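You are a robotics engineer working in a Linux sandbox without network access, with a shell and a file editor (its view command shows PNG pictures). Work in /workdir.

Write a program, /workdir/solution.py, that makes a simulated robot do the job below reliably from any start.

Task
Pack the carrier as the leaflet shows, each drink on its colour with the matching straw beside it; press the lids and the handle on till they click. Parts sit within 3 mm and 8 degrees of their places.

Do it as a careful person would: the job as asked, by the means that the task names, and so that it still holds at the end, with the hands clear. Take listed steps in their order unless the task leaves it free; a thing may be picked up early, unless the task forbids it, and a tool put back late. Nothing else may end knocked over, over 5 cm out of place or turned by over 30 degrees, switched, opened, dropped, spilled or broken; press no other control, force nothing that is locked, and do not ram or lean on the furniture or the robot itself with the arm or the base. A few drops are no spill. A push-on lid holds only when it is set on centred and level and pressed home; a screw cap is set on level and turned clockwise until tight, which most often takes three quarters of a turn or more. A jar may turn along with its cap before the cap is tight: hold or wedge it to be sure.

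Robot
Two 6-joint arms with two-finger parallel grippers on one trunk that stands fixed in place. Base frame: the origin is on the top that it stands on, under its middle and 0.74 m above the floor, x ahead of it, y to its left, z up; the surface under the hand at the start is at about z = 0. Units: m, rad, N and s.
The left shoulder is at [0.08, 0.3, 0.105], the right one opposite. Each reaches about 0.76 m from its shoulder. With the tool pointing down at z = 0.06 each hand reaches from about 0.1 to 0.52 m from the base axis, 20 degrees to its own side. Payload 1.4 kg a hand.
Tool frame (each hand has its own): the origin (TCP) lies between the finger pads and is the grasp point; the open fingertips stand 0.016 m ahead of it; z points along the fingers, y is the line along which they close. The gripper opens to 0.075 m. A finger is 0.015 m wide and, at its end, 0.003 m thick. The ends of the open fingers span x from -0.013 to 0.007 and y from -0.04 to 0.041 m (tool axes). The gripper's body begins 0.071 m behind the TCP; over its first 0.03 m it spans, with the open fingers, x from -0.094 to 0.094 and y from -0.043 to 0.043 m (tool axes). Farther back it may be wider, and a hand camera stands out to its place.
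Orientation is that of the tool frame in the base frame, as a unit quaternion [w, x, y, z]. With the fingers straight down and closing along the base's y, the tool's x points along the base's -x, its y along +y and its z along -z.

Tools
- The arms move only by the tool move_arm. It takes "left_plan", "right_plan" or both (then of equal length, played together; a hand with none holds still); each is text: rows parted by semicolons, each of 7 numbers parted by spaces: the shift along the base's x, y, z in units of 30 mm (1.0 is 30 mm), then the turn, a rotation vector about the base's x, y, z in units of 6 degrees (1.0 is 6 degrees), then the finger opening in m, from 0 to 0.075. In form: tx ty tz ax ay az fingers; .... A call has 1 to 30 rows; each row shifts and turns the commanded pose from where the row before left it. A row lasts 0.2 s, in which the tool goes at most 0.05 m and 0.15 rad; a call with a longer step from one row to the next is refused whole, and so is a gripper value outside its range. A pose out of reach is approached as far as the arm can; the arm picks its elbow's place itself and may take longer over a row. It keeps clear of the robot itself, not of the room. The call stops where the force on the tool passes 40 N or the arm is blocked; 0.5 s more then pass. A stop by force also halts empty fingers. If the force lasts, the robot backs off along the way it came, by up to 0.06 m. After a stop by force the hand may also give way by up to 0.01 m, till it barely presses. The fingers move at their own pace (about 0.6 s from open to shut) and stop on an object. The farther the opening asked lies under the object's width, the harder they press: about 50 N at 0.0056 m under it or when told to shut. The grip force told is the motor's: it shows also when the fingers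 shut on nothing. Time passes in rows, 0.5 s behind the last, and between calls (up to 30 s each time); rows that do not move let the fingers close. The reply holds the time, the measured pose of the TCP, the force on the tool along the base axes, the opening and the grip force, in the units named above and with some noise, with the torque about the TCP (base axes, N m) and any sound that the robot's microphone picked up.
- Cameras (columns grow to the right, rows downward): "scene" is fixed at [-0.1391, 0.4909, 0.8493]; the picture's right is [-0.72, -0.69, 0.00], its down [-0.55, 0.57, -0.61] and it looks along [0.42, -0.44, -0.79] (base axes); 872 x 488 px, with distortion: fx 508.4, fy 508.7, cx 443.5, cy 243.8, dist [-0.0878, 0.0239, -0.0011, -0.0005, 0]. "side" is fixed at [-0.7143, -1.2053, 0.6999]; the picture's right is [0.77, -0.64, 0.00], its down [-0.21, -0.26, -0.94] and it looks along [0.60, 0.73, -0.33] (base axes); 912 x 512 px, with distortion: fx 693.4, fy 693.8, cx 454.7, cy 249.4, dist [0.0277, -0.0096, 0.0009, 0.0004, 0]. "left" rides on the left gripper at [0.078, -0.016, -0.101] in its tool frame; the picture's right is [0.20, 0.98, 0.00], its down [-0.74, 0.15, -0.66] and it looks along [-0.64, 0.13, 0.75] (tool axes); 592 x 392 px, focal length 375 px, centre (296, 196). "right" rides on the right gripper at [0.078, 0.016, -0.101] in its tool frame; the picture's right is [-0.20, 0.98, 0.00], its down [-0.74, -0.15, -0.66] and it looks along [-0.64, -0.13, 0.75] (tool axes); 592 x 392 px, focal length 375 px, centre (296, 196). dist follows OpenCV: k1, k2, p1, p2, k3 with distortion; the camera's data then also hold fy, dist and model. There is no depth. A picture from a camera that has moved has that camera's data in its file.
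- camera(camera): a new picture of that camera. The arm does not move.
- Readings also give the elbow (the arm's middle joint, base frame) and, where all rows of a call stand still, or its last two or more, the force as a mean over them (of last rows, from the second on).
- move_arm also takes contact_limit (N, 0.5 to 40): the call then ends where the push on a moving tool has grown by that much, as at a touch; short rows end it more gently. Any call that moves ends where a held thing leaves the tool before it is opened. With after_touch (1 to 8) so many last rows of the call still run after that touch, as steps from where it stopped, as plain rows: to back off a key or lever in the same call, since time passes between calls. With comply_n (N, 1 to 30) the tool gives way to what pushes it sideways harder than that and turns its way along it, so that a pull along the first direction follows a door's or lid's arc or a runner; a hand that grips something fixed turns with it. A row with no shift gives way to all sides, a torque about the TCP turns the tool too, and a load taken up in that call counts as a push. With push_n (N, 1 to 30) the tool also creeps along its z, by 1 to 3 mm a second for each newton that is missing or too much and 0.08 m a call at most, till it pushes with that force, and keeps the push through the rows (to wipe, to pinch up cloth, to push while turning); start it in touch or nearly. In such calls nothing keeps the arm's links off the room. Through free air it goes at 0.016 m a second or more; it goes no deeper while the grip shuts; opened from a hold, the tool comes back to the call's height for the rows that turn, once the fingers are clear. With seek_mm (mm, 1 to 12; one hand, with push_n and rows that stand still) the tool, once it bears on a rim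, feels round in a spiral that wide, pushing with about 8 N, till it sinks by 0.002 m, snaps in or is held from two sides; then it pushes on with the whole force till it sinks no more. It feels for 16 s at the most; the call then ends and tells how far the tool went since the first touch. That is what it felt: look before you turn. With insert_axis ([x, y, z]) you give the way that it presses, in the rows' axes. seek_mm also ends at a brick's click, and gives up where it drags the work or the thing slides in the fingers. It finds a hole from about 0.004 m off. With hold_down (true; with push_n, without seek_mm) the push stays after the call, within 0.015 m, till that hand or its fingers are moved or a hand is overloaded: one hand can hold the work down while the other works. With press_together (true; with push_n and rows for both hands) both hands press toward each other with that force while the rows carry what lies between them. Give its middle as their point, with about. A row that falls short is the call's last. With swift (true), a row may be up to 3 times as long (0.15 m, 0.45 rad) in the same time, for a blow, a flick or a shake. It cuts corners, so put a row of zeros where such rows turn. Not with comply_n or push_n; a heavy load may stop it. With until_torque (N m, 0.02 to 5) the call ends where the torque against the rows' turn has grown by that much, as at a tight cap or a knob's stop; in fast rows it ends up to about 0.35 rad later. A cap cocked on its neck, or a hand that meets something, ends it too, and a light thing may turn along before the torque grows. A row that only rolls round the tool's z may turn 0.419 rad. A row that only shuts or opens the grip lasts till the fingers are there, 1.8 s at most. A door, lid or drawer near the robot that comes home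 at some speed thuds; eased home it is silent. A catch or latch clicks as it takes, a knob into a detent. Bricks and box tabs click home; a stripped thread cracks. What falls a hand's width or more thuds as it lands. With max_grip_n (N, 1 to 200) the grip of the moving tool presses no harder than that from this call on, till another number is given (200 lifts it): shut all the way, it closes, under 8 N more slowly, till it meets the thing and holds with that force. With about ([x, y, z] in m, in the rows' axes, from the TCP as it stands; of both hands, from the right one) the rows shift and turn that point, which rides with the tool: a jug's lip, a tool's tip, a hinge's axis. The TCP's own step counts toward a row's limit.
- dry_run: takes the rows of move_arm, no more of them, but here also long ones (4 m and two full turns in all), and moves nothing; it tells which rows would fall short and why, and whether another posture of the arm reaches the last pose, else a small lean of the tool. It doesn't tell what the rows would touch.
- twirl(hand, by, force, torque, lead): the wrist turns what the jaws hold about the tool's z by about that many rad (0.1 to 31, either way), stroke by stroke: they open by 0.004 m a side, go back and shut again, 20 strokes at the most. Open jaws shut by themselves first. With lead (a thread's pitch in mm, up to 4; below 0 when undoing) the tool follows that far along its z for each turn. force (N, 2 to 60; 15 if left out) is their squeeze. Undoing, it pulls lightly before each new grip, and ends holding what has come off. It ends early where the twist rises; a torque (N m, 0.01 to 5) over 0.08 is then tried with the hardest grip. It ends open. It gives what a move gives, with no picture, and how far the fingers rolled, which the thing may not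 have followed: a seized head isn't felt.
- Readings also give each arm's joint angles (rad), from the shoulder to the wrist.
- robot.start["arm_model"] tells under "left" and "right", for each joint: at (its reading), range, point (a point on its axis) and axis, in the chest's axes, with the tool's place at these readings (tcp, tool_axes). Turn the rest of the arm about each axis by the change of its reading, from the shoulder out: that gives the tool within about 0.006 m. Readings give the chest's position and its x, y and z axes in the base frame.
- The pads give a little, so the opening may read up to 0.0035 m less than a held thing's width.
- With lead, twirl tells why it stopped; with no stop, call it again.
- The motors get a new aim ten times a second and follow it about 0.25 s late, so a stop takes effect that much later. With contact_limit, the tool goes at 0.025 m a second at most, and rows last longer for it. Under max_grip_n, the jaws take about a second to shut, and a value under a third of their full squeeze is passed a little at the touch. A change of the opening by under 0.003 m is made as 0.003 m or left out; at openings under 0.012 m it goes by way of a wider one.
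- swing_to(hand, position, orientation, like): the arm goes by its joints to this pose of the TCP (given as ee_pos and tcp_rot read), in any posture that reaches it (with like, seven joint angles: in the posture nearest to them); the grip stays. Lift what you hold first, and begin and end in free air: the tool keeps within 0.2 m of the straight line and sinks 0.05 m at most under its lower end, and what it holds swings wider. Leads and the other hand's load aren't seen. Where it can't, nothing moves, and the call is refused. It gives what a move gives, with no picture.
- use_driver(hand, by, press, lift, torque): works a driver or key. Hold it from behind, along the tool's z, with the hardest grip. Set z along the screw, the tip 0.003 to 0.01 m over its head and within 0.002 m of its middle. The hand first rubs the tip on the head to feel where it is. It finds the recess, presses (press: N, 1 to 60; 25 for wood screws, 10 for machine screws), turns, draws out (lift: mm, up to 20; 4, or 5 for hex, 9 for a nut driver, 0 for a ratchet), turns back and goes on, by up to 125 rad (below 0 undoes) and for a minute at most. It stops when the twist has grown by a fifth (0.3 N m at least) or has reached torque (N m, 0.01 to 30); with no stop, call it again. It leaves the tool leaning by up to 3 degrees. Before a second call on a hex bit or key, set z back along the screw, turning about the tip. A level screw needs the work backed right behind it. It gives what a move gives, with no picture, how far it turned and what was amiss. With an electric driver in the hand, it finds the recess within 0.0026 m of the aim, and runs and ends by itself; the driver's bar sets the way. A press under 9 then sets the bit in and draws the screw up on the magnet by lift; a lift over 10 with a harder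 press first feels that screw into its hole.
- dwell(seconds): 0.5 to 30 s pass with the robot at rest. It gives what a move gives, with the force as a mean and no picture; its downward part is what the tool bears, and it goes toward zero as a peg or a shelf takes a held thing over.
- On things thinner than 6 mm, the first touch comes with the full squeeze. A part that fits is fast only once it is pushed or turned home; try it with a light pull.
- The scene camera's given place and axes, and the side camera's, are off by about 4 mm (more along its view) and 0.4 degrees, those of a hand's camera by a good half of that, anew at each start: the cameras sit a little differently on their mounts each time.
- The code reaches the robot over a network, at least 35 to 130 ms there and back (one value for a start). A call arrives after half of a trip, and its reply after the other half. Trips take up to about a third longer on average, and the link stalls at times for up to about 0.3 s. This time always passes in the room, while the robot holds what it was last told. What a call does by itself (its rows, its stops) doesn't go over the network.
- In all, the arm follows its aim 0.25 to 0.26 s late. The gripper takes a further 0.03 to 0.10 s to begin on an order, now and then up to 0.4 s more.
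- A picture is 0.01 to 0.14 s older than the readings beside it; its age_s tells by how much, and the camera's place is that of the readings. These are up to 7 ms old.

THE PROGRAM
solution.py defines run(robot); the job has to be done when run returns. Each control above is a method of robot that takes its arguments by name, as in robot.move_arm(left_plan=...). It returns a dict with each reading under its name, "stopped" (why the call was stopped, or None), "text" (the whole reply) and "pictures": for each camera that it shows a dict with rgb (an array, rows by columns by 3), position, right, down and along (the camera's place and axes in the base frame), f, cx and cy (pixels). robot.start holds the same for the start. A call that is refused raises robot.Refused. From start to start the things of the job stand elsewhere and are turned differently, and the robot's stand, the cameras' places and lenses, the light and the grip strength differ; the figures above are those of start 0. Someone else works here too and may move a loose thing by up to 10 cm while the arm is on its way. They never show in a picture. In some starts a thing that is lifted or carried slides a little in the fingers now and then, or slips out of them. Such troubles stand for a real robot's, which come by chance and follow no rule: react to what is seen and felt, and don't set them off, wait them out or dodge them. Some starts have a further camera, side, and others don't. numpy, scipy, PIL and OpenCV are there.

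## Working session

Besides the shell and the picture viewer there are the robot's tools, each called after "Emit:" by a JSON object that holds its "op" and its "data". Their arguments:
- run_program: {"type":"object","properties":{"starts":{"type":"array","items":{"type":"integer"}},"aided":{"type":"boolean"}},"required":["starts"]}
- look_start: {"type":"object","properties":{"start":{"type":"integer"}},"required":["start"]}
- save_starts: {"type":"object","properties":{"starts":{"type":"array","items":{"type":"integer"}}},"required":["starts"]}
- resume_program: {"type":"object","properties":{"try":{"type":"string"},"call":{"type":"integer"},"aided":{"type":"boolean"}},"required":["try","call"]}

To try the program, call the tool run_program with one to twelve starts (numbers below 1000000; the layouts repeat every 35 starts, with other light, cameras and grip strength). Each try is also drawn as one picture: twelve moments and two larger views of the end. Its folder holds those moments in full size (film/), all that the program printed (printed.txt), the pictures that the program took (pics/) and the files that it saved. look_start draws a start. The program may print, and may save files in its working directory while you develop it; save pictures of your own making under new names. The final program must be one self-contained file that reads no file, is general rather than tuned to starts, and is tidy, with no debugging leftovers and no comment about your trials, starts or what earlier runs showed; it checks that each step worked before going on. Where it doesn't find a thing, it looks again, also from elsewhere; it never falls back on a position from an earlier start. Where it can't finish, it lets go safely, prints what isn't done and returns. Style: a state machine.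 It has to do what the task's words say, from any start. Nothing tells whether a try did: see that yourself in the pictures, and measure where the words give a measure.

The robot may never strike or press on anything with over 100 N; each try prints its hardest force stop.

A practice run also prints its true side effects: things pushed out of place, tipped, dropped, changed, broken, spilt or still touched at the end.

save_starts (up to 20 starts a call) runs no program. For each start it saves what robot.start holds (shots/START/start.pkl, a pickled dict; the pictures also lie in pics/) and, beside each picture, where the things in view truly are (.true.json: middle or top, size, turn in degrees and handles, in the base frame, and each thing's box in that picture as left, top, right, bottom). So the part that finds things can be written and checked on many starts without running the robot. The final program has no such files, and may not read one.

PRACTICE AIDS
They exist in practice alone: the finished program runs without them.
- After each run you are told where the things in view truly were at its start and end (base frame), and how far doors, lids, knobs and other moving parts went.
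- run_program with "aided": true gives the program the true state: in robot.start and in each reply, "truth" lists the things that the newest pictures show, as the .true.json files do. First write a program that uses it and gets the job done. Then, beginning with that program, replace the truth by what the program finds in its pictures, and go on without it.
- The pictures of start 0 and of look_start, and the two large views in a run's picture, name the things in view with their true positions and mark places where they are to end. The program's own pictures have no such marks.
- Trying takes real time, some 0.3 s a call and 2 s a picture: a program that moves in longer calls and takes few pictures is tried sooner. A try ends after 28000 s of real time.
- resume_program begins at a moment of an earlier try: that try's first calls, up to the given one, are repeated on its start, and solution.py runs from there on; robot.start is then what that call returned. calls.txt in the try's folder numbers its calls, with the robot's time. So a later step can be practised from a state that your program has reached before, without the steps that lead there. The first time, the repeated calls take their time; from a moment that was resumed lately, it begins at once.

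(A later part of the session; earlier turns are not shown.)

```bash
cd /workdir && cat src/p6_plan* ; cat tail.py; cat lg.py
```

```text
# ---------------------------------------------------------------- planning

LEAFLET_FOOT, LEAFLET_LEAN, BACK_WALL = 0.515, 30 * DEG, 0.70
TALLEST = 0.16
JOINT_WEIGHTS = np.array([0.35, 0.35, 0.35, 0.2, 0.2, 0.12])
BACK_OFF, JAW_ROOM = 0.06, 0.02


def room_gap(points):
    """Distance from the leaflet, which leans behind the work, and from the wall."""
    x, z = points[..., 0], points[..., 2]
    return np.minimum((LEAFLET_FOOT - x) * np.cos(LEAFLET_LEAN) + z * np.sin(LEAFLET_LEAN), BACK_WALL - x)


def spheres(centres, radii):
    """Points on the skin of spheres."""
    ways = unit(BALL.skin[::3])
    return (centres[:, None] + np.reshape(radii, (-1, 1, 1)) * ways).reshape(-1, 3)


class Space:
    """What one arm has to keep clear of, as things stand. On its ways it also keeps over `floor`."""

    def __init__(self, belief, arm, opening, held=None, ignore=(), floor=0.0):
        self.belief, self.arm, self.floor = belief, arm, floor
        self.base = belief.base(arm)
        self.limits = arm.limits + belief.part(arm, OFFSET)
        self.bodies = hand_bodies(arm.side, opening)
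        self.held = None if held is None else inverse(belief.where(arm)) @ belief.where(held)
        self.max_tilt = held.kind.max_tilt if held else np.pi
        if held:
            self.bodies += [(solid, self.held) for solid in held.kind.solids]
        corners = [apply(local, solid.corners[::len(solid.corners) // 30 + 1]) for solid, local in self.bodies]
        self.corners = np.vstack(corners)
        self.table = np.repeat([0.02 if solid in PALMS[arm.side] else TRAY * MM for solid, _ in self.bodies], [len(part) for part in corners])
        large = [spheres(np.linspace((0, 0, 0), (0, 0, 0.6), 25), 0.04), spheres(np.linspace(arm.base - 0.08 * UP, arm.base + 0.04 * UP, 4), 0.055)]
        small = [apply(where, solid.skin) for solid, where in belief.empty_stands]
        for thing in belief.known():
            if thing is not held and thing.parent is not arm:
                solids = thing.kind.stand * thing.in_stand if thing in ignore else thing.solids
                small += [apply(belief.where(thing), solid.skin) for solid in solids]
        for other in belief.arms:
            if other is not arm and other not in ignore:
                large.append(spheres(apply(belief.base(other), link_spheres(forward(belief.joints(other))[2])), LINK_RADII + 0.02))
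                large += [apply(belief.where(other) @ where, solid.skin + 0.02 * unit(solid.skin - solid.middle))
                          for solid, where in hand_bodies(other.side, other.opening)]
        small, large = np.vstack([np.zeros((1, 3)), *small]), np.vstack(large)
        points = np.vstack([small[thinned(small, 7 * MM)], large[thinned(large, 20 * MM)]])
        self.obstacles = cKDTree(points[points[:, 2] > 0.012])

    def joints(self, tools):
        return backward(inverse(self.base) @ tools)

    def tools(self, q):
        return self.base @ forward(q)[0]

    def play(self, q):
        """Distance from the nearest joint limit; negative out of reach."""
        return np.nan_to_num(np.minimum(q - self.limits[0], self.limits[1] - q).min(-1), nan=-1.0)

    def height(self, q):
        """The height of the lowest point of the hand and its load."""
        return apply(self.tools(q), self.corners)[..., 2].min(-1)

    def clearance(self, q, far=0.025):
        """Distance from the nearest obstacle, up to `far`, for a list of postures."""
        if len(q) > 200:
            return np.concatenate([self.clearance(q[k:k + 200], far) for k in range(0, len(q), 200)])
        tools, _, places = forward(q)
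        tools, links = self.base @ tools, apply(self.base, link_spheres(places))[:, 7:]
        gaps = self.obstacles.query(links, distance_upper_bound=LINK_RADII.max() + far)[0]
        result = (np.minimum(np.minimum(gaps, room_gap(links)), links[..., 2]) - LINK_RADII[7:]).min(1, initial=far)
        corners = apply(tools, self.corners)
        result = np.minimum(result, np.minimum(corners[..., 2] - self.table, room_gap(corners)).min(1))
        for solid, local in self.bodies:
            where = tools @ local
            middles = cKDTree(apply(where, solid.middle[None])[:, 0])
            pairs = middles.sparse_distance_matrix(self.obstacles, solid.radius + far, output_type="ndarray")
            rows = pairs["i"]
            points = np.einsum("ni,nij->nj", self.obstacles.data[pairs["j"]] - where[rows, :3, 3], where[rows, :3, :3])
            near = (np.abs(points - solid.middle) < np.ptp(solid.corners, axis=0) / 2 + far).all(1)
            np.minimum.at(result, rows[near], solid.gap(points[near]))
        return result

    def effort(self, tools, least=2.5 * MM):
        """The cost of passing through poses (..., stage, 4, 4); infinite where one is out of reach or too tight."""
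        q = self.joints(tools)
        play = self.play(q).min(-1)
        usable = play > 0.05
        gap = np.full(play.shape, -1.0)
        if usable.any():
            gap[usable] = self.clearance(q[usable].reshape(-1, 6), 0.016).reshape(usable.sum(), -1).min(1)
        strain = np.nan_to_num(0.3 * q[..., 0, 4] ** 2 + 0.08 * q[..., 0, 5] ** 2 + 2 * (0.9 - q[..., 2].min(-1)).clip(0) ** 2)
        return np.where(gap > least, 3 * (1 - gap / 0.016).clip(0) ** 2 + 2 * (1 - play / 0.2).clip(0) ** 2 + strain, np.inf)

    def levelled(self, q):
        """The postures, changed where need be so that the held part isn't tilted too far."""
        if self.held is None:
            return q
        parts = self.tools(q) @ self.held
        excess = (np.arccos(parts[:, 2, 2].clip(-1, 1)) - 0.6 * self.max_tilt).clip(0)
        parts[:, :3, :3] = pose(turn=unit(np.cross(parts[:, :3, 2], UP)) * excess[:, None])[:, :3, :3] @ parts[:, :3, :3]
        return self.joints(parts @ inverse(self.held))

    def route(self, start, goal):
        """Via points from one posture to another, with as wide a margin as can be found; None if there is no way."""
        if self.play(goal) < 0 or self.clearance(goal[None])[0] < 0:
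            return None
        for margin, rounds in ((0.022, 4), (0.014, 5), (0.008, 8)):
            via = Road(self, np.array([start, goal]), margin).search(rounds)
            if via is not None:
                return via
        return None

    def viewpoints(self, targets, weights, distances, shuns=None):
        """Postures from which the camera sees much of the weighted target points, best first."""
        count, weights = 12000, weights / weights.sum()
        aims = targets[RANDOM.choice(len(targets), count, p=weights)]
        height, bearing = RANDOM.uniform(20 * DEG, 88 * DEG, count), RANDOM.uniform(0, 2 * np.pi, count)
        along = -np.c_[np.cos(height) * np.cos(bearing), np.cos(height) * np.sin(bearing), np.sin(height)]
        right = unit(np.cross(along, RANDOM.normal(size=(count, 3))))
        cameras = frame(right, np.cross(along, right), along, aims - along * RANDOM.uniform(*distances, (count, 1))) @ about(X_AXIS, -12 * DEG)
        q = self.joints(cameras @ inverse(self.arm.mount))
        usable = np.nonzero((self.play(q) > 0.1) & (np.abs(q[:, 4]) < 1.0) & (np.abs(q[:, 0]) < 1.7))[0]
        usable = usable[self.height(q[usable]) > self.floor + 0.02][:600]
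        if not len(usable):
            return []
        usable = usable[self.clearance(q[usable]) > 0.024]
        q, cameras = q[usable], cameras[usable]
        seen = apply(inverse(cameras), targets)
        across, down = np.moveaxis(seen[..., :2] / seen[..., 2:].clip(0.01), -1, 0)
        framed = (np.abs(across) < 0.7) & (down > -0.45) & ((down < -0.17) | (np.abs(across) < 0.2) & (down < 0.3))
        framed &= norm(seen, axis=2) < 1.3 * distances[1]
        worth = 1 / (1 + norm((q - self.belief.joints(self.arm)) * JOINT_WEIGHTS, axis=1))
        if shuns is not None:
            worth *= 0.3 + norm(np.cross(unit(targets.mean(0) - cameras[:, :3, 3]), shuns), axis=1) ** 2
        best = np.argsort(-(framed @ weights) * worth)[:25]
        bodies = self.belief.bodies([self.arm])
        shown = np.array([(framed[k] & ~hidden(targets + 0.02 * unit(cameras[k, :3, 3] - targets), bodies, 0.0, eye=cameras[k, :3, 3])) @ weights
                          for k in best])
        return [(shown[k] * worth[best[k]], q[best[k]]) for k in np.argsort(-shown * worth[best]) if shown[k] > 0]


def joint_distance(a, b):
    return norm((a - b) * JOINT_WEIGHTS, axis=-1)


class Road:
    """The search for a way between two postures: a tree grows from each end, mostly upward, until the two can be joined.
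    The margin shrinks near an end that is itself tighter."""

    def __init__(self, space, ends, margin):
        self.space, self.ends, self.margin = space, ends, margin
        self.end_tools, self.end_gaps, self.end_heights = space.tools(ends), space.clearance(ends), space.height(ends)
        self.least_upright = -1.0
        if space.held is not None:
            tilt = np.arccos((self.end_tools @ space.held)[:, 2, 2].clip(-1, 1)).max()
            self.least_upright = np.cos(min(np.pi, max(space.max_tilt, tilt + 3 * DEG)))

    def free(self, q):
        tools = self.space.tools(q)
        away = norm(tools[:, None, :3, 3] - self.end_tools[:, :3, 3], axis=2) + 0.05 * norm(q[:, None] - self.ends, axis=2)
        needed = np.minimum(self.margin, (self.end_gaps - 2 * MM + 5 * self.margin * away).min(1))
        upright = self.space.held is None or (tools @ self.space.held)[:, 2, 2] >= self.least_upright
        high = self.space.height(q) >= np.minimum(self.space.floor, (self.end_heights - 3 * MM + 0.4 * away).min(1))
        return upright & high & (self.space.clearance(q, self.margin) >= needed)

    def open(self, starts, stops):
        """Which straight ways are free; checked ever more finely while they still seem so."""
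        result, pieces = np.ones(len(starts), bool), joint_distance(starts, stops) / 0.009
        for count in 2 ** np.arange(1, 9):
            rows = np.nonzero(result & (pieces > count / 2))[0]
            if len(rows):
                q = starts[rows, None] + (np.arange(1, count, 2) / count)[:, None] * (stops - starts)[rows, None]
                result[rows] = self.free(q.reshape(-1, 6)).reshape(len(rows), -1).all(1)
        return result

    def grow(self, paths, aim):
        """Adds paths that go one step farther than those there are."""
        parents = [paths[k] for k in RANDOM.integers(len(paths), size=150) * (RANDOM.random(150) < 0.8)]
        tips = np.array([path[-1] for path in parents])
        size, lift, share = RANDOM.random((3, len(tips), 1))
        q = tips + size * (RANDOM.normal(size=tips.shape) * 0.03 / JOINT_WEIGHTS - 0.6 * lift * np.eye(6)[1] + share ** 3 * (aim - tips))
        q = self.space.levelled(q)
        rows = np.nonzero(self.space.play(q) > min(0.04, self.space.play(self.ends).min()))[0]
        rows = rows[self.free(q[rows])][:40] if len(rows) else rows
        paths += [np.vstack([parents[k], q[k]]) for k in rows[self.open(tips[rows], q[rows])]]

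    def search(self, rounds):
        trees, tried = [[end[None]] for end in self.ends], np.zeros((1, 1), bool)
        for _ in range(rounds):
            out, back = (np.array([path[-1] for path in paths]) for paths in trees)
            costs = [np.array([(joint_distance(path[1:], path[:-1]) + 0.02).sum() for path in paths]) for paths in trees]
            totals = np.add.outer(*costs) + joint_distance(out[:, None], back)
            tried = np.pad(tried, [(0, len(out) - tried.shape[0]), (0, len(back) - tried.shape[1])])
            order = np.argsort(totals, axis=None)
            order = order[~tried.flat[order]]
            order = order[np.unique((np.linspace(0, 1, 120) ** 2 * (len(order) - 1)).astype(int))] if len(order) else order
            for first in range(0, len(order), 15):
                a, b = np.unravel_index(order[first:first + 15], totals.shape)
                tried[a, b] = True
                for k in np.nonzero(self.open(out[a], back[b]))[0]:
                    return self.shortened(np.vstack([trees[0][a[k]], trees[1][b[k]][::-1]]))
            for paths, aim in zip(trees, self.ends[::-1]):
                self.grow(paths, aim)
        return None

    def shortened(self, path):
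        """The via points that can't be left out."""
        via, here = [], 0
        while here < len(path) - 1:
            ahead = path[here + 2:]
            here += 1 + np.nonzero(np.r_[True, self.open(np.broadcast_to(path[here], ahead.shape), ahead)])[0][-1]
            via.append(path[here])
        return np.array(via)


def holds(kind):
    """All ways to hold a part: (tool pose in the part, grip, cost)."""
    result = []
    for grip, sign, angle in itertools.product(kind.grips, (1,) if kind.round else (1, -1), np.arange(-180, 180, 7.5) * DEG):
        y = sign * grip.axis
        z = -UP if abs(y[2]) < 0.5 else X_AXIS
        tool = frame(np.cross(y, z), y, z, np.multiply(grip.point, MM)) @ about(Y_AXIS, -angle)
        gap = min(solid.gap(apply(inverse(tool @ where), kind.skin)).min() for solid, where in hand_bodies("left", jaw_room(grip)))
        if gap > 0.5 * MM and tool[2, 2] < 0.2:
            lean = np.arccos(-tool[2, 2])
            result.append((tool, grip, grip.cost + (lean / (35 * DEG)) ** 2 * (2 if tool[2, 0] > 0 else 1)))
    return result


def jaw_room(grip):
    """The opening with which the fingers go round a part."""
    return min(OPEN, grip.width * MM + JAW_ROOM)


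def spins(kind):
    return about(UP, np.arange(0, 360, 15 if kind.round else 180) * DEG)


def lift_height(thing):
    return 0.02 + (thing.kind.depth if thing.kind.stand or isinstance(thing.parent, Thing) else 0.005)


def pick_stages(tools, lift):
    """The poses that a hand passes through to take a part at the tool poses given."""
    return np.stack([tools, tools @ pose(-BACK_OFF * UP), tools @ pose(-BACK_OFF / 2 * UP), pose(lift * UP) @ tools], -3)


@dataclass
class Plan:
    """Who takes a part, how (the tool's pose in the part's frame) and where to."""
    arm: Arm
    hold: np.ndarray
    grip: Grip
    goal: Seat


def free_spots(belief, thing):
    """Poses in which a part could stand on a tray, among the places that other parts have left."""
    places = np.array([other.home.local[:3, 3] for other in belief.things if other.home and not other.kind.stand]).reshape(-1, 3)
    first, second = np.nonzero(np.triu(norm(places[:, None] - places, axis=2) < 0.14))
    places = (places[first] + places[second]) / 2
    if not len(places):
        return np.zeros((0, 4, 4))
    turns = about(UP, np.arange(0, 180, 180 if thing.kind.round else 15) * DEG)
    spots = (pose(places[thinned(places, 0.02)])[:, None] @ turns).reshape(-1, 4, 4)
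    on_tray = cKDTree(places[:, :2]).query(apply(spots, thing.kind.foot)[..., :2])[0].max(1) < 0.034
    others = Space(belief, belief.arms[0], OPEN, ignore=[thing, *belief.arms]).obstacles
    return spots[on_tray & (others.query(apply(spots, thing.kind.skin))[0].min(1) > 0.02)]


def best_plan(belief, thing, seat, whim=0.0):
    """The best way to bring a part to its seat or, if one grip can't, to a spot from which another can; None if there is none.
    `whim` varies the choice."""
    kind = thing.kind
    choices = [(arm, *hold) for arm in belief.arms for hold in holds(kind)]
    tools, dislike = (np.array([choice[column] for choice in choices]) for column in (1, 3))
    dislike = dislike + whim * RANDOM.random(len(choices))

    def efforts(poses, wanted, lift, room):
        result = np.full((len(choices), len(poses)), np.inf)
        for arm, grip in itertools.product(belief.arms, kind.grips):
            rows = wanted & [choice[0] is arm and choice[2] is grip for choice in choices]
            if rows.any():
                space = Space(belief, arm, min(OPEN, grip.width * MM + room), ignore=[thing, *belief.arms])
                result[rows] = space.effort(pick_stages(poses @ tools[rows, None], lift))
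        return result

    everyone = np.ones(len(choices), bool)
    turns = spins(kind) if kind.round else np.eye(4)[None]
    picks = efforts(belief.where(thing) @ turns, everyone, lift_height(thing), JAW_ROOM)
    takes = dislike + picks.min(1)
    puts = efforts(belief.where(seat) @ spins(kind), everyone, kind.depth + 0.015, JAW_ROOM / 2).min(1)
    totals, goals = (takes + puts)[:, None], [seat]
    spots = [] if np.isfinite(totals).any() else free_spots(belief, thing)
    if len(spots):
        relays = efforts((spots[:, None] @ spins(kind)).reshape(-1, 4, 4), np.isfinite(takes) | np.isfinite(puts), lift_height(thing), JAW_ROOM)
        relays = relays.reshape(len(choices), len(spots), -1).min(2)
        totals = takes[:, None] + relays + ((dislike + puts)[:, None] + relays).min(0)
        goals = [Seat(None, spot, FLAT_DEPTH) for spot in spots]
    if not np.isfinite(totals).any():
        return None
    row, column = np.unravel_index(totals.argmin(), totals.shape)
    return Plan(choices[row][0], turns[picks[row].argmin()] @ tools[row], choices[row][2], goals[column])


import os,sys,traceback,types
STOP_STEP=99;MAX_REC=4;RESUME=None;HOOK=lambda *a:0
class Spy:
    def __init__(s,robot):
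        s.r=robot;s.Refused=robot.Refused;s.start=robot.start;s.n=0;s.truth=[];s.t=0;s.calls=[];s.F=0
    def __getattr__(s,k):
        f=getattr(s.r,k)
        def g(**kw):
            s.n+=1;r=f(**kw)
            if 'time' in r:s.t=r['time']
            if r.get('pictures'):s.truth=r.get('truth') or [];s.pic=r['pictures']
            if k!='camera':
                s.F=np.array(r[(kw.get('hand') or next(x for x in kw if x.endswith('_plan'))[:-5])+'_wrist_force'])
                ex=[l for l in r['text'].split('\n') if l.strip() and 'stops so far' not in l and not l.split(':')[0].replace('left_','').replace('right_','') in('time','ee_pos','tcp_rot','wrist_force','mean force','wrist_torque','opening','gripper_force','joint angles','elbow','head pan, tilt','chest position','chest axes') and 'joints allow' not in l]
                if ex or r['stopped']:LOG('   TEXT',r['stopped'],ex)
            return r
        return g
_lf=None
def LOG(*a):
    global _lf
    if _lf is None:_lf=open('log.txt','w')
    _lf.write(' '.join(str(x) for x in a)+'\n');_lf.flush()
class Pk(pickle.Pickler):
    def persistent_id(s,o):
        if isinstance(o,Spy):return 'robot'
        if isinstance(o,Kind):return 'kind:'+o.name+':'+str(o.solids[0].colour)
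        if isinstance(o,type) and o.__name__ in OWN:return 'cls:'+o.__name__
OWN=('Job','Task','Thing','Arm','Belief','Pilot','Plan','Grip','Solid','Seat')
def save(job,name,**kw):
    with open(name,'wb') as f:Pk(f).dump(dict(job=job,**kw))
def load(name,robot=None):
    K={'kind:'+t.kind.name+':'+str(t.kind.solids[0].colour):t.kind for t in leaflet()[0]}
    class U(pickle.Unpickler):
        def persistent_load(s,p):return robot if p=='robot' else globals()[p[4:]] if p.startswith('cls:') else K[p]
    return U(open(name,'rb')).load()
Pk.reducer_override=lambda s,o:(_new,(type(o),),o.__dict__) if type(o).__name__ in OWN and not isinstance(o,type) else NotImplemented
import copyreg;_new=copyreg.__newobj__
def run(robot):
    spy=Spy(robot);os.makedirs('ov',exist_ok=True);os.makedirs('st',exist_ok=True);state=State.RAISE
    if RESUME:
        LOG('resume')
        d=load(RESUME,spy);job=d['job'];state=State[d['state']];spy.n=d['n']
    else: job=Job(spy)
    b=job.belief;_look=Belief.look;trace_absorb(LOG)
    def rel(t,h):
        x,y=nearest(b,t,spy.truth),nearest(b,h,spy.truth)
        return None if x[0] is None or y[0] is None else (x[1]-y[1])*1000
    def look(s,arm):
        t0=time.process_time();_shoot=arm.shoot
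        def shoot():
            p=_shoot();del arm.shoot;save(job,'st/look%03d.pkl'%(s.looks+1),side=arm.side,pic={k:v for k,v in p.items()},truth=spy.truth,n=spy.n);return p
        arm.shoot=shoot;v=_look(s,arm);cv2.imwrite('ov/%03d.jpg'%s.looks,overlay(s,arm,v),[1,92]);o=''
        if job.part is not None and job.part.local is not None:
            x,e=nearest(b,job.part,spy.truth);o='part %s seen %d'%(job.part.name,job.part.seen_at==s.looks)
            if x:o+=' true %s tilt %s yaw %s err-vs-host %s'%(np.array(x['centre'])*1000,x['tilt'],x['yaw'],rel(job.part,job.task.seat.host))
            if job.part.parent is not None:
                L=inverse(b.where(job.goal))@b.where(job.part);o+=' | off %s tilt %.1f doubt %s'%(L[:3,3]*1000,b.offset(job.part,job.goal)[2]/DEG,b.doubt(job.part,job.goal.host)[:3]*1000)
        LOG('  look',s.looks,arm.side,'%.1fs'%(time.process_time()-t0),o,'missing',[t.name for t in s.known() if t.missing],'unknown',sum(t.local is None for t in s.things));return v
    Belief.look=look
    _settle=Pilot.settle
    def settle(s,arm,tool,point,scale,*a,**k):
        n=spy.n;e0=s.error(arm,tool,point);r=_settle(s,arm,tool,point,scale,*a,**k);e=s.error(arm,tool,point)
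        LOG('  settle %d steps'%(spy.n-n),e0[:3]*1000,e0[3:]/DEG,'->',e[:3]*1000,e[3:]/DEG,'%.1f'%r);return r
    Pilot.settle=settle
    _send=Arm.send
    def send(a,aims,**k):
        q0=a.q.copy()
        try:_send(a,aims,**k)
        finally:
            spy.calls.append(dict(n=spy.n,side=a.side,q0=q0,q=a.q.copy(),aim=a.aim.copy(),rows=len(aims),F=spy.F,op=a.opening,state=cur[0]))
            if cur[0] in('PRESS','INSERT','LIFT','RELEASE'):LOG('   send',len(aims),'tcp',b.where(a)[:3,3]*1000,'lag',(a.aim-a.q)*1000,'F',spy.F,'op %.1f'%(a.opening*1000))
    Arm.send=send;cur=['']
    def wrap(st):
        f=getattr(Job,'on_'+st.name.lower())
        def g(s):
            cur[0]=st.name;save(job,'st/%04d_%s.pkl'%(spy.n,st.name),state=st.name,n=spy.n);HOOK(s,st,spy)
            LOG(st.name,'call',spy.n,'t %.0f'%spy.t,(s.task.name+' '+s.arm.side+' lean %.0f grip %s %s op %.1f'%(np.degrees(np.arctan2(-s.plan.hold[2,0],-s.plan.hold[2,2])),s.plan.grip.point,'' if s.goal is s.task.seat else 'SPOT',s.arm.opening*1000)) if s.task and s.plan else '')
            if st is State.APPROACH and s.task.step>STOP_STEP:return State.DONE
            return f(s)
        setattr(Job,'on_'+st.name.lower(),g)
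    for st in State:
        if st is not State.DONE:wrap(st)
    _sb=Job.setback
    def sb(s,why,*a):LOG('SETBACK',why);return _sb(s,why,*a)
    Job.setback=sb
    _r=Job.on_recover;cnt=[0]
    def rec(s):
        cnt[0]+=1
        return State.DONE if cnt[0]>MAX_REC else _r(s)
    Job.on_recover=rec
    try:job.run(state)
    except Exception:LOG(traceback.format_exc());print(traceback.format_exc()[-600:])
    pickle.dump(spy.calls,open('calls.pkl','wb'));print('done',sum(job.done(t) for t in job.tasks),'calls',spy.n,'looks',b.looks)
# python lg.py run [task substring] [v]  : compact log
import sys,re
L=open(f'runs/{sys.argv[1]}/log.txt').read().split('\n');key=sys.argv[2] if len(sys.argv)>2 else '';v=sys.argv[3] if len(sys.argv)>3 else ''
on=not key
for l in L:
    m=re.match(r'^([A-Z]+) call (\d+) t (\d+) ?(.*)',l)
    if m:
        on=key in l and (m[1]!='CHOOSE')
        if on:print(l if m[1]=='APPROACH' else '%s %s t%s %s'%(m[1],m[2],m[3],l[l.rfind('op '):] if m[4] else ''))
        continue
    if not on:continue
    if l.startswith('     ') and 'm' not in v:continue
    if l.startswith('   send') and 's' not in v:continue
    l=re.sub(r' missing \[\]| unknown 0|\d\.\ds part [a-z]+ ?[a-z0-9]*(?= seen)','',l);print(re.sub(r'\s+',' ',l).replace('[ ','[')[:200])
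```

Emit:
{"op": "run_program", "data": {"starts": [29,7,10,1], "aided": true}}

```text
start 29: the program ran to its end; ended at 1551 s after 972 calls; force stops 0; side effects: none; picture: runs/012_start29/film.png
truly, at the start (base frame, m): cup carrier middle [0.33, 0.047, 0.022], turned 39.0 degrees; jelly drink middle [0.244, 0.294, 0.046], turned -88.0 degrees; wide straw middle [0.47, -0.285, 0.078], turned -90.0 degrees; jelly drink middle [0.325, 0.412, 0.046], turned -88.0 degrees; wide straw middle [0.47, -0.195, 0.078], turned -90.0 degrees; jelly drink middle [0.329, 0.297, 0.046], turned -88.0 degrees; wide straw middle [0.471, -0.33, 0.078], turned -90.0 degrees; jelly drink middle [0.24, 0.409, 0.046], turned -88.0 degrees; wide straw middle [0.47, -0.24, 0.078], turned -90.0 degrees; tall ice pack middle [0.42, 0.416, 0.038], turned -88.0 degrees; syrup bottle middle [0.424, 0.301, 0.039], turned -88.0 degrees; drink lid middle [0.265, -0.207, 0.014], turned -90.0 degrees; drink lid middle [0.265, -0.295, 0.014], turned -90.0 degrees; drink lid middle [0.36, -0.207, 0.014], turned -90.0 degrees; drink lid middle [0.36, -0.295, 0.014], turned -90.0 degrees; carrier handle middle [0.38, -0.38, 0.074], turned -90.0 degrees
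truly, at the end (base frame, m): cup carrier middle [0.33, 0.047, 0.022], turned 39.0 degrees; jelly drink middle [0.256, 0.043, 0.05], turned -139.0 degrees; wide straw middle [0.202, 0.028, 0.082], turned -66.0 degrees; jelly drink middle [0.35, 0.12, 0.05], turned -139.0 degrees; wide straw middle [0.375, 0.169, 0.082], turned -51.0 degrees; jelly drink middle [0.31, -0.024, 0.05], turned -138.0 degrees; wide straw middle [0.285, -0.074, 0.082], turned -50.0 degrees; jelly drink middle [0.404, 0.053, 0.05], turned -154.0 degrees; wide straw middle [0.459, 0.066, 0.082], turned -50.0 degrees; tall ice pack middle [0.33, 0.047, 0.042], turned -141.0 degrees; syrup bottle middle [0.414, 0.114, 0.043], turned -96.0 degrees; drink lid middle [0.35, 0.12, 0.097], turned -65.0 degrees; drink lid middle [0.31, -0.024, 0.097], turned -36.0 degrees; drink lid middle [0.404, 0.053, 0.097], turned -52.0 degrees; drink lid middle [0.256, 0.043, 0.097], turned -21.0 degrees; carrier handle middle [0.33, 0.047, 0.078], turned -141.0 degrees
yellow drink: the part doesn't go in
yellow drink: the part doesn't go in
yellow drink: the part doesn't go in
yellow drink: set down, to be gripped anew
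blue straw: the part doesn't go in
blue straw: the part doesn't go in
green straw: the part doesn't go in
handle: set down, to be gripped anew
handle: set down, to be gripped anew
done 15 calls 972 looks 278

start 7: the program ran to its end; ended at 1335 s after 830 calls; force stops 0; side effects: drinks handle is still touched; picture: runs/012_start7/film.png
truly, at the start (base frame, m): cup carrier middle [0.335, 0.224, 0.022], turned -85.0 degrees; jelly drink middle [0.251, 0.487, 0.046], turned -86.0 degrees; wide straw middle [0.47, -0.085, 0.078], turned -90.0 degrees; jelly drink middle [0.327, 0.608, 0.046], turned -86.0 degrees; wide straw middle [0.47, 0.005, 0.078], turned -90.0 degrees; jelly drink middle [0.336, 0.494, 0.046], turned -86.0 degrees; wide straw middle [0.47, -0.13, 0.078], turned -90.0 degrees; jelly drink middle [0.242, 0.602, 0.046], turned -86.0 degrees; wide straw middle [0.47, -0.04, 0.078], turned -90.0 degrees; tall ice pack middle [0.422, 0.616, 0.038], turned -86.0 degrees; syrup bottle middle [0.43, 0.501, 0.039], turned -86.0 degrees; drink lid middle [0.265, -0.007, 0.014], turned -90.0 degrees; drink lid middle [0.265, -0.095, 0.014], turned -90.0 degrees; drink lid middle [0.36, -0.007, 0.014], turned -90.0 degrees; drink lid middle [0.36, -0.095, 0.014], turned -90.0 degrees; carrier handle middle [0.38, -0.18, 0.074], turned -90.0 degrees
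truly, at the end (base frame, m): cup carrier middle [0.335, 0.223, 0.022], turned -85.0 degrees; jelly drink middle [0.372, 0.288, 0.05], turned -113.0 degrees; wide straw middle [0.392, 0.34, 0.082], turned -70.0 degrees; jelly drink middle [0.383, 0.167, 0.05], turned -155.0 degrees; wide straw middle [0.41, 0.118, 0.082], turned -41.0 degrees; jelly drink middle [0.286, 0.281, 0.05], turned -124.0 degrees; wide straw middle [0.261, 0.329, 0.082], turned -11.0 degrees; jelly drink middle [0.297, 0.158, 0.05], turned -173.0 degrees; wide straw middle [0.279, 0.107, 0.082], turned -57.0 degrees; tall ice pack middle [0.335, 0.224, 0.042], turned -85.0 degrees; syrup bottle middle [0.344, 0.118, 0.043], turned 54.0 degrees; drink lid middle [0.372, 0.288, 0.097], turned -12.0 degrees; drink lid middle [0.297, 0.158, 0.097], turned -12.0 degrees; drink lid middle [0.383, 0.167, 0.097], turned -27.0 degrees; drink lid middle [0.34, 0.264, 0.038], turned 167.0 degrees; carrier handle middle [0.382, -0.204, 0.105], turned -90.0 degrees
lid of the yellow drink: the part isn't where it was
lid of the yellow drink: the left arm fell short
lid of the yellow drink: the part doesn't sit in its place
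blue straw: the part doesn't go in
yellow straw: the part isn't between the fingers
yellow straw: the part isn't between the fingers
yellow straw: the part isn't between the fingers
yellow straw: the part isn't between the fingers
yellow straw: the part isn't between the fingers
yellow straw: the part isn't between the fingers
handle: no way to the seat
handle: no way to the seat
handle: no way to the seat
handle: set down, to be gripped anew
lid of the yellow drink: no grip reaches both the part and its seat
lid of the yellow drink: no grip reaches both the part and its seat
lid of the yellow drink: no grip reaches both the part and its seat
lid of the yellow drink: no grip reaches both the part and its seat
lid of the yellow drink: no grip reaches both the part and its seat
lid of the yellow drink: no grip reaches both the part and its seat
lid of the yellow drink: no grip reaches both the part and its seat
handle: no way to the seat
not done: lid of the yellow drink
not done: handle
done 13 calls 830 looks 247

start 10: the program ran to its end; ended at 924 s after 563 calls; force stops 0; side effects: none; picture: runs/012_start10/film.png
truly, at the start (base frame, m): cup carrier middle [0.347, 0.224, 0.022], turned -96.0 degrees; jelly drink middle [0.193, 0.488, 0.046], turned -87.0 degrees; wide straw middle [0.47, -0.085, 0.078], turned -90.0 degrees; jelly drink middle [0.272, 0.608, 0.046], turned -87.0 degrees; wide straw middle [0.47, 0.005, 0.078], turned -90.0 degrees; jelly drink middle [0.278, 0.493, 0.046], turned -87.0 degrees; wide straw middle [0.47, -0.13, 0.078], turned -90.0 degrees; jelly drink middle [0.187, 0.603, 0.046], turned -87.0 degrees; wide straw middle [0.47, -0.04, 0.078], turned -90.0 degrees; tall ice pack middle [0.367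, 0.613, 0.038], turned -87.0 degrees; syrup bottle middle [0.373, 0.498, 0.039], turned -87.0 degrees; drink lid middle [0.265, -0.007, 0.014], turned -90.0 degrees; drink lid middle [0.265, -0.095, 0.014], turned -90.0 degrees; drink lid middle [0.36, -0.007, 0.014], turned -90.0 degrees; drink lid middle [0.36, -0.095, 0.014], turned -90.0 degrees; carrier handle middle [0.38, -0.18, 0.074], turned -90.0 degrees
truly, at the end (base frame, m): cup carrier middle [0.347, 0.224, 0.022], turned -96.0 degrees; jelly drink middle [0.394, 0.281, 0.05], turned -130.0 degrees; wide straw middle [0.424, 0.328, 0.082], turned -66.0 degrees; jelly drink middle [0.383, 0.16, 0.05], turned -167.0 degrees; wide straw middle [0.402, 0.107, 0.082], turned -51.0 degrees; jelly drink middle [0.31, 0.29, 0.05], turned -141.0 degrees; wide straw middle [0.293, 0.341, 0.082], turned -21.0 degrees; jelly drink middle [0.298, 0.169, 0.05], turned -173.0 degrees; wide straw middle [0.269, 0.121, 0.082], turned -67.0 degrees; tall ice pack middle [0.346, 0.224, 0.042], turned -96.0 degrees; syrup bottle middle [0.337, 0.118, 0.043], turned 57.0 degrees; drink lid middle [0.383, 0.16, 0.097], turned -21.0 degrees; drink lid middle [0.31, 0.29, 0.097], turned -20.0 degrees; drink lid middle [0.394, 0.281, 0.097], turned -34.0 degrees; drink lid middle [0.298, 0.169, 0.097], turned -64.0 degrees; carrier handle middle [0.347, 0.224, 0.078], turned -95.0 degrees
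handle: set down, to be gripped anew
done 15 calls 563 looks 149

start 1: the program ran to its end; ended at 1874 s after 1258 calls; force stops 0; side effects: drinks handle is still touched; picture: runs/012_start1/film.png
truly, at the start (base frame, m): cup carrier middle [0.394, 0.045, 0.022], turned -87.0 degrees; jelly drink middle [0.224, 0.309, 0.046], turned -90.0 degrees; wide straw middle [0.47, -0.285, 0.078], turned -90.0 degrees; jelly drink middle [0.309, 0.424, 0.046], turned -90.0 degrees; wide straw middle [0.47, -0.195, 0.078], turned -90.0 degrees; jelly drink middle [0.309, 0.309, 0.046], turned -90.0 degrees; wide straw middle [0.47, -0.331, 0.078], turned -90.0 degrees; jelly drink middle [0.224, 0.424, 0.046], turned -90.0 degrees; wide straw middle [0.47, -0.24, 0.078], turned -90.0 degrees; tall ice pack middle [0.404, 0.424, 0.038], turned -90.0 degrees; syrup bottle middle [0.404, 0.309, 0.039], turned -90.0 degrees; drink lid middle [0.265, -0.207, 0.014], turned -90.0 degrees; drink lid middle [0.265, -0.295, 0.014], turned -90.0 degrees; drink lid middle [0.36, -0.207, 0.014], turned -90.0 degrees; drink lid middle [0.36, -0.295, 0.014], turned -90.0 degrees; carrier handle middle [0.38, -0.38, 0.074], turned -90.0 degrees
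truly, at the end (base frame, m): cup carrier middle [0.394, 0.045, 0.022], turned -87.0 degrees; jelly drink middle [0.433, 0.109, 0.05], turned -134.0 degrees; wide straw middle [0.471, -0.284, 0.078], turned -98.0 degrees; jelly drink middle [0.438, -0.013, 0.05], turned -162.0 degrees; wide straw middle [0.465, -0.062, 0.082], turned -57.0 degrees; jelly drink middle [0.347, 0.105, 0.05], turned -118.0 degrees; wide straw middle [0.323, 0.153, 0.082], turned -28.0 degrees; jelly drink middle [0.352, -0.017, 0.05], turned -164.0 degrees; wide straw middle [0.333, -0.068, 0.082], turned 77.0 degrees; tall ice pack middle [0.393, 0.045, 0.042], turned -88.0 degrees; syrup bottle middle [0.398, -0.061, 0.043], turned -133.0 degrees; drink lid middle [0.433, 0.109, 0.097], turned -31.0 degrees; drink lid middle [0.347, 0.105, 0.097], turned -28.0 degrees; drink lid middle [0.438, -0.013, 0.097], turned -88.0 degrees; drink lid middle [0.352, -0.017, 0.097], turned -27.0 degrees; carrier handle middle [0.392, 0.046, 0.091], turned -87.0 degrees
pink straw: the part doesn't go in
pink straw: the part doesn't go in
pink straw: the part doesn't go in
pink straw: set down, to be gripped anew
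yellow straw: the part doesn't go in
yellow straw: the part doesn't go in
pink straw: the part doesn't go in
pink straw: the part doesn't go in
pink straw: the part doesn't go in
pink straw: set down, to be gripped anew
pink straw: the part isn't between the fingers
pink straw: the part doesn't go in
pink straw: the part doesn't go in
pink straw: the part doesn't go in
pink straw: set down, to be gripped anew
handle: the part doesn't go in
not done: pink straw
not done: handle
done 13 calls 1258 looks 355
```

```bash
cd /workdir; python lg.py 012_start29 "yellow drink" s | head -120
```

```text
APPROACH call 92 t 157 yellow drink left lean 15 grip (0, 0, 72)  op 64.0
 look 29 left seen 1 true [329. 297. 46.] tilt 0 yaw -88.0 err-vs-host [1.2 0.3 0.8]
 look 30 left seen 1 true [329. 297. 46.] tilt 0 yaw -88.0 err-vs-host [1.2 0.3 0.9]
GRASP 98 t166 op 72.0
 look 31 left seen 1 true [329. 297. 46.] tilt 0 yaw -88.0 err-vs-host [1.3 0.3 0.9]
 settle 1 steps [-0.3 -0.5 -2.5] [0.1 0.6 -0. ] -> [0.1 0.5 -0.7] [0.1 0.2 0.2] 0.7
LIFT 101 t170 op 52.0
 send 7 tcp [332.6 294.2 97.8] lag [5.2 -17.9 -22.4 5.3 8.5 -6.5] F [0.2 -0.3 -4.7] op 52.0
 look 32 left seen 1 true [326. 298. 68.] tilt 1 yaw -88.0 err-vs-host [1.1 0.2 1.4] | off [215.6 240.8 18.2] tilt 0.7 doubt [0.9 0.5 0.8]
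CARRY 103 t172 op 52.0
ALIGN 106 t180 op 52.0
 look 33 left seen 1 true [308. -20. 81.] tilt 1 yaw -138.0 err-vs-host [-1. -0.7 0.8] | off [0.6 4.9 30.6] tilt 0.5 doubt [0.7 0.4 0.6]
 look 34 left seen 1 true [309. -22. 70.] tilt 0 yaw -138.0 err-vs-host [-0.7 -0.5 0.9] | off [0.5 2.3 19.6] tilt 0.2 doubt [0.6 0.3 0.6]
 settle 5 steps [1.8 -3.2 4.4] [-0.6 -0.7 -0.6] -> [-0.3 -0.3 -1.7] [0.5 0.3 0.2] 1.1
INSERT 114 t187 op 51.8
 send 8 tcp [313.1 -25.7 94.8] lag [-2.6 25.2 -8.2 5.6 -6. 10.3] F [-1.2 1.5 0.2] op 51.8
 look 35 left seen 1 true [309. -21. 66.] tilt 0 yaw -140.0 err-vs-host [-0.7 -0.8 1. ] | off [1. 3.2 15.7] tilt 0.3 doubt [0.5 0.3 0.5]
ALIGN 116 t189 op 51.8
 look 36 left seen 1 true [309. -21. 66.] tilt 0 yaw -140.0 err-vs-host [-0.6 -0.8 0.9] | off [1. 3.1 15.7] tilt 0.3 doubt [0.5 0.3 0.5]
 look 37 left seen 1 true [309. -22. 66.] tilt 0 yaw -139.0 err-vs-host [-0.6 -0. 1.4] | off [0.9 2.9 16.2] tilt 0.2 doubt [0.5 0.3 0.5]
 look 38 right seen 1 true [309. -22. 68.] tilt 0 yaw -139.0 err-vs-host [-0.7 0.2 -0.1] | off [0.9 3.1 16.7] tilt 0.1 doubt [0.3 0.3 0.3]
 settle 4 steps [2. -4.1 7.3] [-0.8 -0.8 0.6] -> [-0.4 -0.4 -1.7] [0.2 0.4 1. ] 1.1
INSERT 128 t210 op 51.8
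 send 8 tcp [313.7 -28.4 94.5] lag [0.2 21.3 -14.4 6. 7.6 -9.1] F [-2. 2.6 -2.3] op 51.8
 look 39 left seen 1 true [310. -23. 66.] tilt 0 yaw -140.0 err-vs-host [-0.6 -0.7 1. ] | off [0.9 0.8 15.8] tilt 0.2 doubt [0.3 0.3 0.3]
ALIGN 130 t212 op 51.8
 look 40 left seen 1 true [310. -23. 65.] tilt 0 yaw -140.0 err-vs-host [-0.5 -0.6 2. ] | off [0.9 0.8 15.8] tilt 0.2 doubt [0.3 0.2 0.3]
 look 41 left seen 1 true [309. -23. 73.] tilt 1 yaw -139.0 err-vs-host [-0.4 -0. 1.7] | off [0.4 1.3 23.4] tilt 0.7 doubt [0.3 0.2 0.3]
 look 42 right seen 1 true [309. -23. 74.] tilt 1 yaw -139.0 err-vs-host [-0.4 0. 0.8] | off [0.4 1.3 23.6] tilt 0.7 doubt [0.3 0.2 0.2]
 settle 4 steps [1.6 -3.2 0.4] [-0.2 -0.2 0.3] -> [0.6 -0.1 -1.3] [0.1 0.3 1.4] 1.0
INSERT 142 t232 op 51.8
 send 8 tcp [316.2 -29.5 93.8] lag [-0.3 16.8 -14.2 -10.7 7.3 15. ] F [-3.5 3.6 -1.4] op 51.8
 look 43 left seen 1 true [312. -26. 65.] tilt 0 yaw -140.0 err-vs-host [-0.8 0.2 1.1] | off [0.9 -2.2 14.9] tilt 0.4 doubt [0.3 0.2 0.2]
ALIGN 144 t234 op 51.8
 look 44 left seen 1 true [312. -26. 65.] tilt 0 yaw -140.0 err-vs-host [-0.7 0.2 1.1] | off [1. -2.3 14.9] tilt 0.3 doubt [0.3 0.2 0.2]
 look 45 left seen 1 true [309. -23. 69.] tilt 0 yaw -140.0 err-vs-host [-0.4 0.2 1.8] | off [0.5 2. 19.5] tilt 0.0 doubt [0.3 0.2 0.2]
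 look 46 right seen 1 true [309. -24. 70.] tilt 0 yaw -139.0 err-vs-host [-0.4 1.1 0.9] | off [0.6 1.9 19.6] tilt 0.1 doubt [0.2 0.2 0.2]
 settle 3 steps [1.2 -2.9 4.4] [-0.8 -0.6 0.8] -> [0.4 0.7 0.2] [-0. 0.3 1.6] 1.1
INSERT 155 t254 op 51.8
 send 7 tcp [313.8 -27.9 92.9] lag [0.4 19.4 3.5 -11.6 5.6 10.3] F [-0.7 0. -0.1] op 51.8
 look 47 left seen 1 true [310. -23. 64.] tilt 0 yaw -140.0 err-vs-host [-0.7 -0.6 1.6] | off [0.7 1.1 14.3] tilt 0.3 doubt [0.2 0.2 0.2]
SETBACK the part doesn't go in
RECOVER 157 t256 op 51.8
SURVEY 159 t260 op 51.8
CARRY 159 t260 op 51.8
ALIGN 160 t261 op 51.8
 look 48 left seen 1 true [308. -22. 79.] tilt 1 yaw -139.0 err-vs-host [-0.6 -0.3 1.5] | off [0.1 3.6 29.2] tilt 0.6 doubt [0.3 0.2 0.2]
 look 49 left seen 1 true [310. -25. 71.] tilt 0 yaw -139.0 err-vs-host [-0.7 0.4 2. ] | off [-0.1 -0.1 21.7] tilt 0.4 doubt [0.2 0.2 0.2]
 settle 2 steps [0.8 -1. 2.3] [-0.4 -0.4 0.5] -> [0.7 -0. 0.3] [-0.1 0.2 1.3] 0.9
INSERT 165 t266 op 51.8
 send 7 tcp [313.8 -27.3 93.9] lag [0.6 23. -5.9 -8.1 9.5 13. ] F [-0.2 1.3 -0.1] op 51.8
 look 50 left seen 1 true [310. -23. 65.] tilt 0 yaw -140.0 err-vs-host [-0.8 0.1 1.2] | off [1.1 1.6 15. ] tilt 0.2 doubt [0.2 0.2 0.2]
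ALIGN 167 t268 op 51.8
 look 51 left seen 1 true [310. -23. 65.] tilt 0 yaw -140.0 err-vs-host [-0.8 0.1 1.1] | off [1.1 1.6 14.9] tilt 0.2 doubt [0.2 0.2 0.2]
 look 52 left seen 1 true [309. -23. 69.] tilt 0 yaw -139.0 err-vs-host [-0.9 -0.2 1.2] | off [-0. 1.9 19. ] tilt 0.3 doubt [0.2 0.2 0.2]
 look 53 right seen 1 true [309. -23. 70.] tilt 0 yaw -139.0 err-vs-host [-0.9 -0.1 0.3] | off [0. 1.9 19.1] tilt 0.3 doubt [0.2 0.2 0.2]
 settle 6 steps [1.9 -2.6 4.9] [-0.6 -0.3 0.6] -> [-0.2 0.8 -1.1] [0.2 0.5 0.9] 1.2
INSERT 179 t289 op 51.8
 send 7 tcp [315. -27.6 94.5] lag [0.8 19.6 -17.3 4.8 6.7 -5.8] F [-2.5 3.8 -2.2] op 51.8
 look 54 left seen 1 true [310. -24. 65.] tilt 0 yaw -139.0 err-vs-host [-0.2 0. 1.9] | off [0.9 0.4 15.6] tilt 0.2 doubt [0.2 0.2 0.2]
ALIGN 181 t291 op 51.8
 look 55 left seen 1 true [310. -24. 65.] tilt 0 yaw -139.0 err-vs-host [-0.2 0. 1.8] | off [0.9 0.4 15.6] tilt 0.2 doubt [0.2 0.2 0.2]
 look 56 left seen 1 true [310. -24. 70.] tilt 0 yaw -139.0 err-vs-host [-0.9 0.4 1.9] | off [0.6 0.8 20.6] tilt 0.5 doubt [0.2 0.2 0.2]
 look 57 right seen 1 true [310. -24. 71.] tilt 0 yaw -139.0 err-vs-host [-0.9 0.4 0.9] | off [0.6 0.8 20.7] tilt 0.5 doubt [0.2 0.2 0.2]
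 settle 2 steps [0.3 -1.1 3.3] [-0.6 -0.2 0.6] -> [-0.3 -0.3 -1.1] [-0.2 0.3 1.2] 0.8
INSERT 189 t308 op 51.8
 send 8 tcp [314.3 -26.9 95.4] lag [1.4 19. -14.3 2.1 5.9 12.4] F [-2.2 4.3 -2.8] op 51.8
 look 58 left seen 1 true [310. -23. 66.] tilt 1 yaw -140.0 err-vs-host [-0.4 0.1 1.4] | off [1.6 1.6 16.1] tilt 0.5 doubt [0.2 0.2 0.2]
ALIGN 191 t310 op 51.8
 look 59 left seen 1 true [310. -23. 66.] tilt 1 yaw -140.0 err-vs-host [-0.4 0.2 1.3] | off [1.7 1.6 16.1] tilt 0.5 doubt [0.2 0.2 0.2]
 look 60 left seen 1 true [310. -24. 73.] tilt 1 yaw -139.0 err-vs-host [-0.5 0.3 1.3] | off [0.8 0.2 23.1] tilt 0.8 doubt [0.2 0.2 0.2]
 look 61 right seen 1 true [310. -24. 74.] tilt 1 yaw -139.0 err-vs-host [-0.5 0.3 0.4] | off [0.8 0.2 23.1] tilt 0.8 doubt [0.2 0.2 0.2]
 settle 3 steps [-1.8 -0.6 0.9] [-0.3 -0.1 0.7] -> [-0.5 0. -1.1] [-0.1 -0.2 0.3] 0.9
INSERT 202 t330 op 51.8
 send 8 tcp [313.7 -26.1 94.6] lag [-0.7 19. -10.4 2.6 -6.9 9.1] F [-1.7 1.7 -1.1] op 51.8
 look 62 left seen 1 true [308. -22. 65.] tilt 1 yaw -139.0 err-vs-host [0.1 -0.3 2. ] | off [0.5 3.3 15.7] tilt 0.6 doubt [0.2 0.2 0.2]
SETBACK the part doesn't go in
RECOVER 204 t332 op 51.8
SURVEY 206 t336 op 51.8
CARRY 206 t336 op 51.8
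ALIGN 207 t337 op 51.8
 look 63 left seen 1 true [308. -22. 80.] tilt 1 yaw -139.0 err-vs-host [-1. -0.2 2.1] | off [-0.3 4.1 30.9] tilt 0.7 doubt [0.2 0.2 0.2]
 look 64 left seen 1 true [309. -25. 72.] tilt 0 yaw -139.0 err-vs-host [-0. 0.6 2. ] | off [-0.2 0.2 22.8] tilt 0.5 doubt [0.2 0.2 0.2]
 settle 4 steps [1. -1.1 1.2] [-0.4 -0.4 0.4] -> [0. -0.1 -0.9] [-0.1 0.4 1.7] 0.6
INSERT 214 t344 op 51.8
 send 7 tcp [312.2 -26.6 94.8] lag [0.3 17.1 1.4 3.8 8.4 12.3] F [-0.4 2.3 -1. ] op 51.8
 look 65 left seen 1 true [309. -21. 66.] tilt 1 yaw -140.0 err-vs-host [-0.8 -0.8 1.3] | off [1.2 3.4 16. ] tilt 0.6 doubt [0.2 0.2 0.2]
ALIGN 216 t346 op 51.8
 look 66 left seen 1 true [309. -22. 66.] tilt 1 yaw -140.0 err-vs-host [-0.7 0.2 1.3] | off [1.2 3.4 16.1] tilt 0.6 doubt [0.2 0.2 0.2]
 look 67 left seen 1 true [308. -23. 72.] tilt 0 yaw -139.0 err-vs-host [-0.5 0.1 1.8] | off [-0.3 2.4 22.5] tilt 0.5 doubt [0.2 0.2 0.2]
 look 68 right seen 1 true [309. -23. 73.] tilt 1 yaw -138.0 err-vs-host [-1.5 0.1 0.9] | off [-0.3 2.4 22.6] tilt 0.5 doubt [0.2 0.2 0.2]
 settle 4 steps [2.4 -2.8 1.4] [-0.5 -0.2 0.4] -> [0.3 -0.2 -1.4] [0. 0.2 0.1] 0.9
INSERT 229 t368 op 51.8
 send 8 tcp [315.8 -29.9 98.2] lag [4.4 22.8 -12.6 -9. 7.3 -5.3] F [-1.4 2.2 -1.7] op 51.8
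 look 69 left seen 1 true [311. -27. 69.] tilt 1 yaw -138.0 err-vs-host [-0.2 0.3 1.6] | off [-0.1 -3. 19.3] tilt 0.9 doubt [0.2 0.2 0.2]
ALIGN 231 t370 op 51.8
 look 70 left seen 1 true [311. -27. 69.] tilt 1 yaw -138.0 err-vs-host [-0.2 0.2 1.5] | off [-0.2 -3.1 19.3] tilt 0.9 doubt [0.2 0.2 0.2]
 look 71 left seen 1 true [310. -24. 71.] tilt 0 yaw -138.0 err-vs-host [-0.8 0. 2. ] | off [0.2 0.4 21.7] tilt 0.6 doubt [0.2 0.2 0.2]
 look 72 right seen 1 true [310. -24. 73.] tilt 1 yaw -138.0 err-vs-host [-0.8 0.1 0.1] | off [0.2 0.4 21.9] tilt 0.6 doubt [0.2 0.2 0.2]
 settle 7 steps [0.4 -0.5 2.1] [-0.3 -0.4 0.1] -> [-0.7 0.3 1.4] [-0.4 -0. 1.5] 1.2
INSERT 248 t397 op 51.8
 send 7 tcp [315.1 -27.6 95.6] lag [3.1 21.7 -7.4 -0.1 -8. -6.9] F [-1.4 1.3 0. ] op 51.8
 look 73 left seen 1 true [311. -23. 66.] tilt 0 yaw -139.0 err-vs-host [-0.6 -0.5 2.1] | off [1.7 0.6 16.8] tilt 0.3 doubt [0.2 0.2 0.2]
ALIGN 250 t399 op 51.8
 look 74 left seen 1 true [311. -23. 66.] tilt 0 yaw -139.0 err-vs-host [-0.5 -0.5 2. ] | off [1.7 0.5 16.7] tilt 0.3 doubt [0.2 0.2 0.2]
 look 75 left seen 1 true [312. -26. 75.] tilt 1 yaw -138.0 err-vs-host [-0.8 0.1 2.1] | off [0.5 -3.1 25.9] tilt 1.5 doubt [0.2 0.2 0.2]
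 look 76 right seen 1 true [311. -26. 75.] tilt 1 yaw -138.0 err-vs-host [0.2 0. 2.1] | off [0.5 -3.1 25.8] tilt 1.5 doubt [0.2 0.2 0.2]
 settle 4 steps [-1.2 1.7 -1.8] [0.4 0.3 0.3] -> [-0.4 -0.5 1.1] [-0.1 0.6 2.2] 1.1
INSERT 260 t418 op 51.8
 send 7 tcp [315.6 -25.9 94.3] lag [-2.6 15.9 -3.7 -9. 7. 9.4] F [-1.3 2.2 -1.2] op 51.8
 look 77 left seen 1 true [311. -23. 65.] tilt 0 yaw -140.0 err-vs-host [-0.5 0.3 1.9] | off [2.4 0.9 15.6] tilt 0.5 doubt [0.2 0.2 0.2]
SETBACK the part doesn't go in
RECOVER 262 t420 op 51.8
SURVEY 264 t424 op 51.8
CARRY 264 t424 op 51.8
ALIGN 267 t431 op 51.8
 look 78 left seen 1 true [331. 298. 64.] tilt 0 yaw -87.0 err-vs-host [0. -0.1 2.5] | off [1. 1.9 19.6] tilt 0.8 doubt [4.6 2.9 0.3]
 look 79 left seen 1 true [331. 297. 56.] tilt 2 yaw -87.0 err-vs-host [0.1 -0. 2.2] | off [2.4 0.4 11.3] tilt 2.0 doubt [4.6 2.9 0.3]
 settle 4 steps [0. -0.5 -3.3] [-0.1 0.4 0.4] -> [0. -0.2 -0.7] [-0.1 0.2 0.7] 0.4
INSERT 274 t437 op 51.8
```

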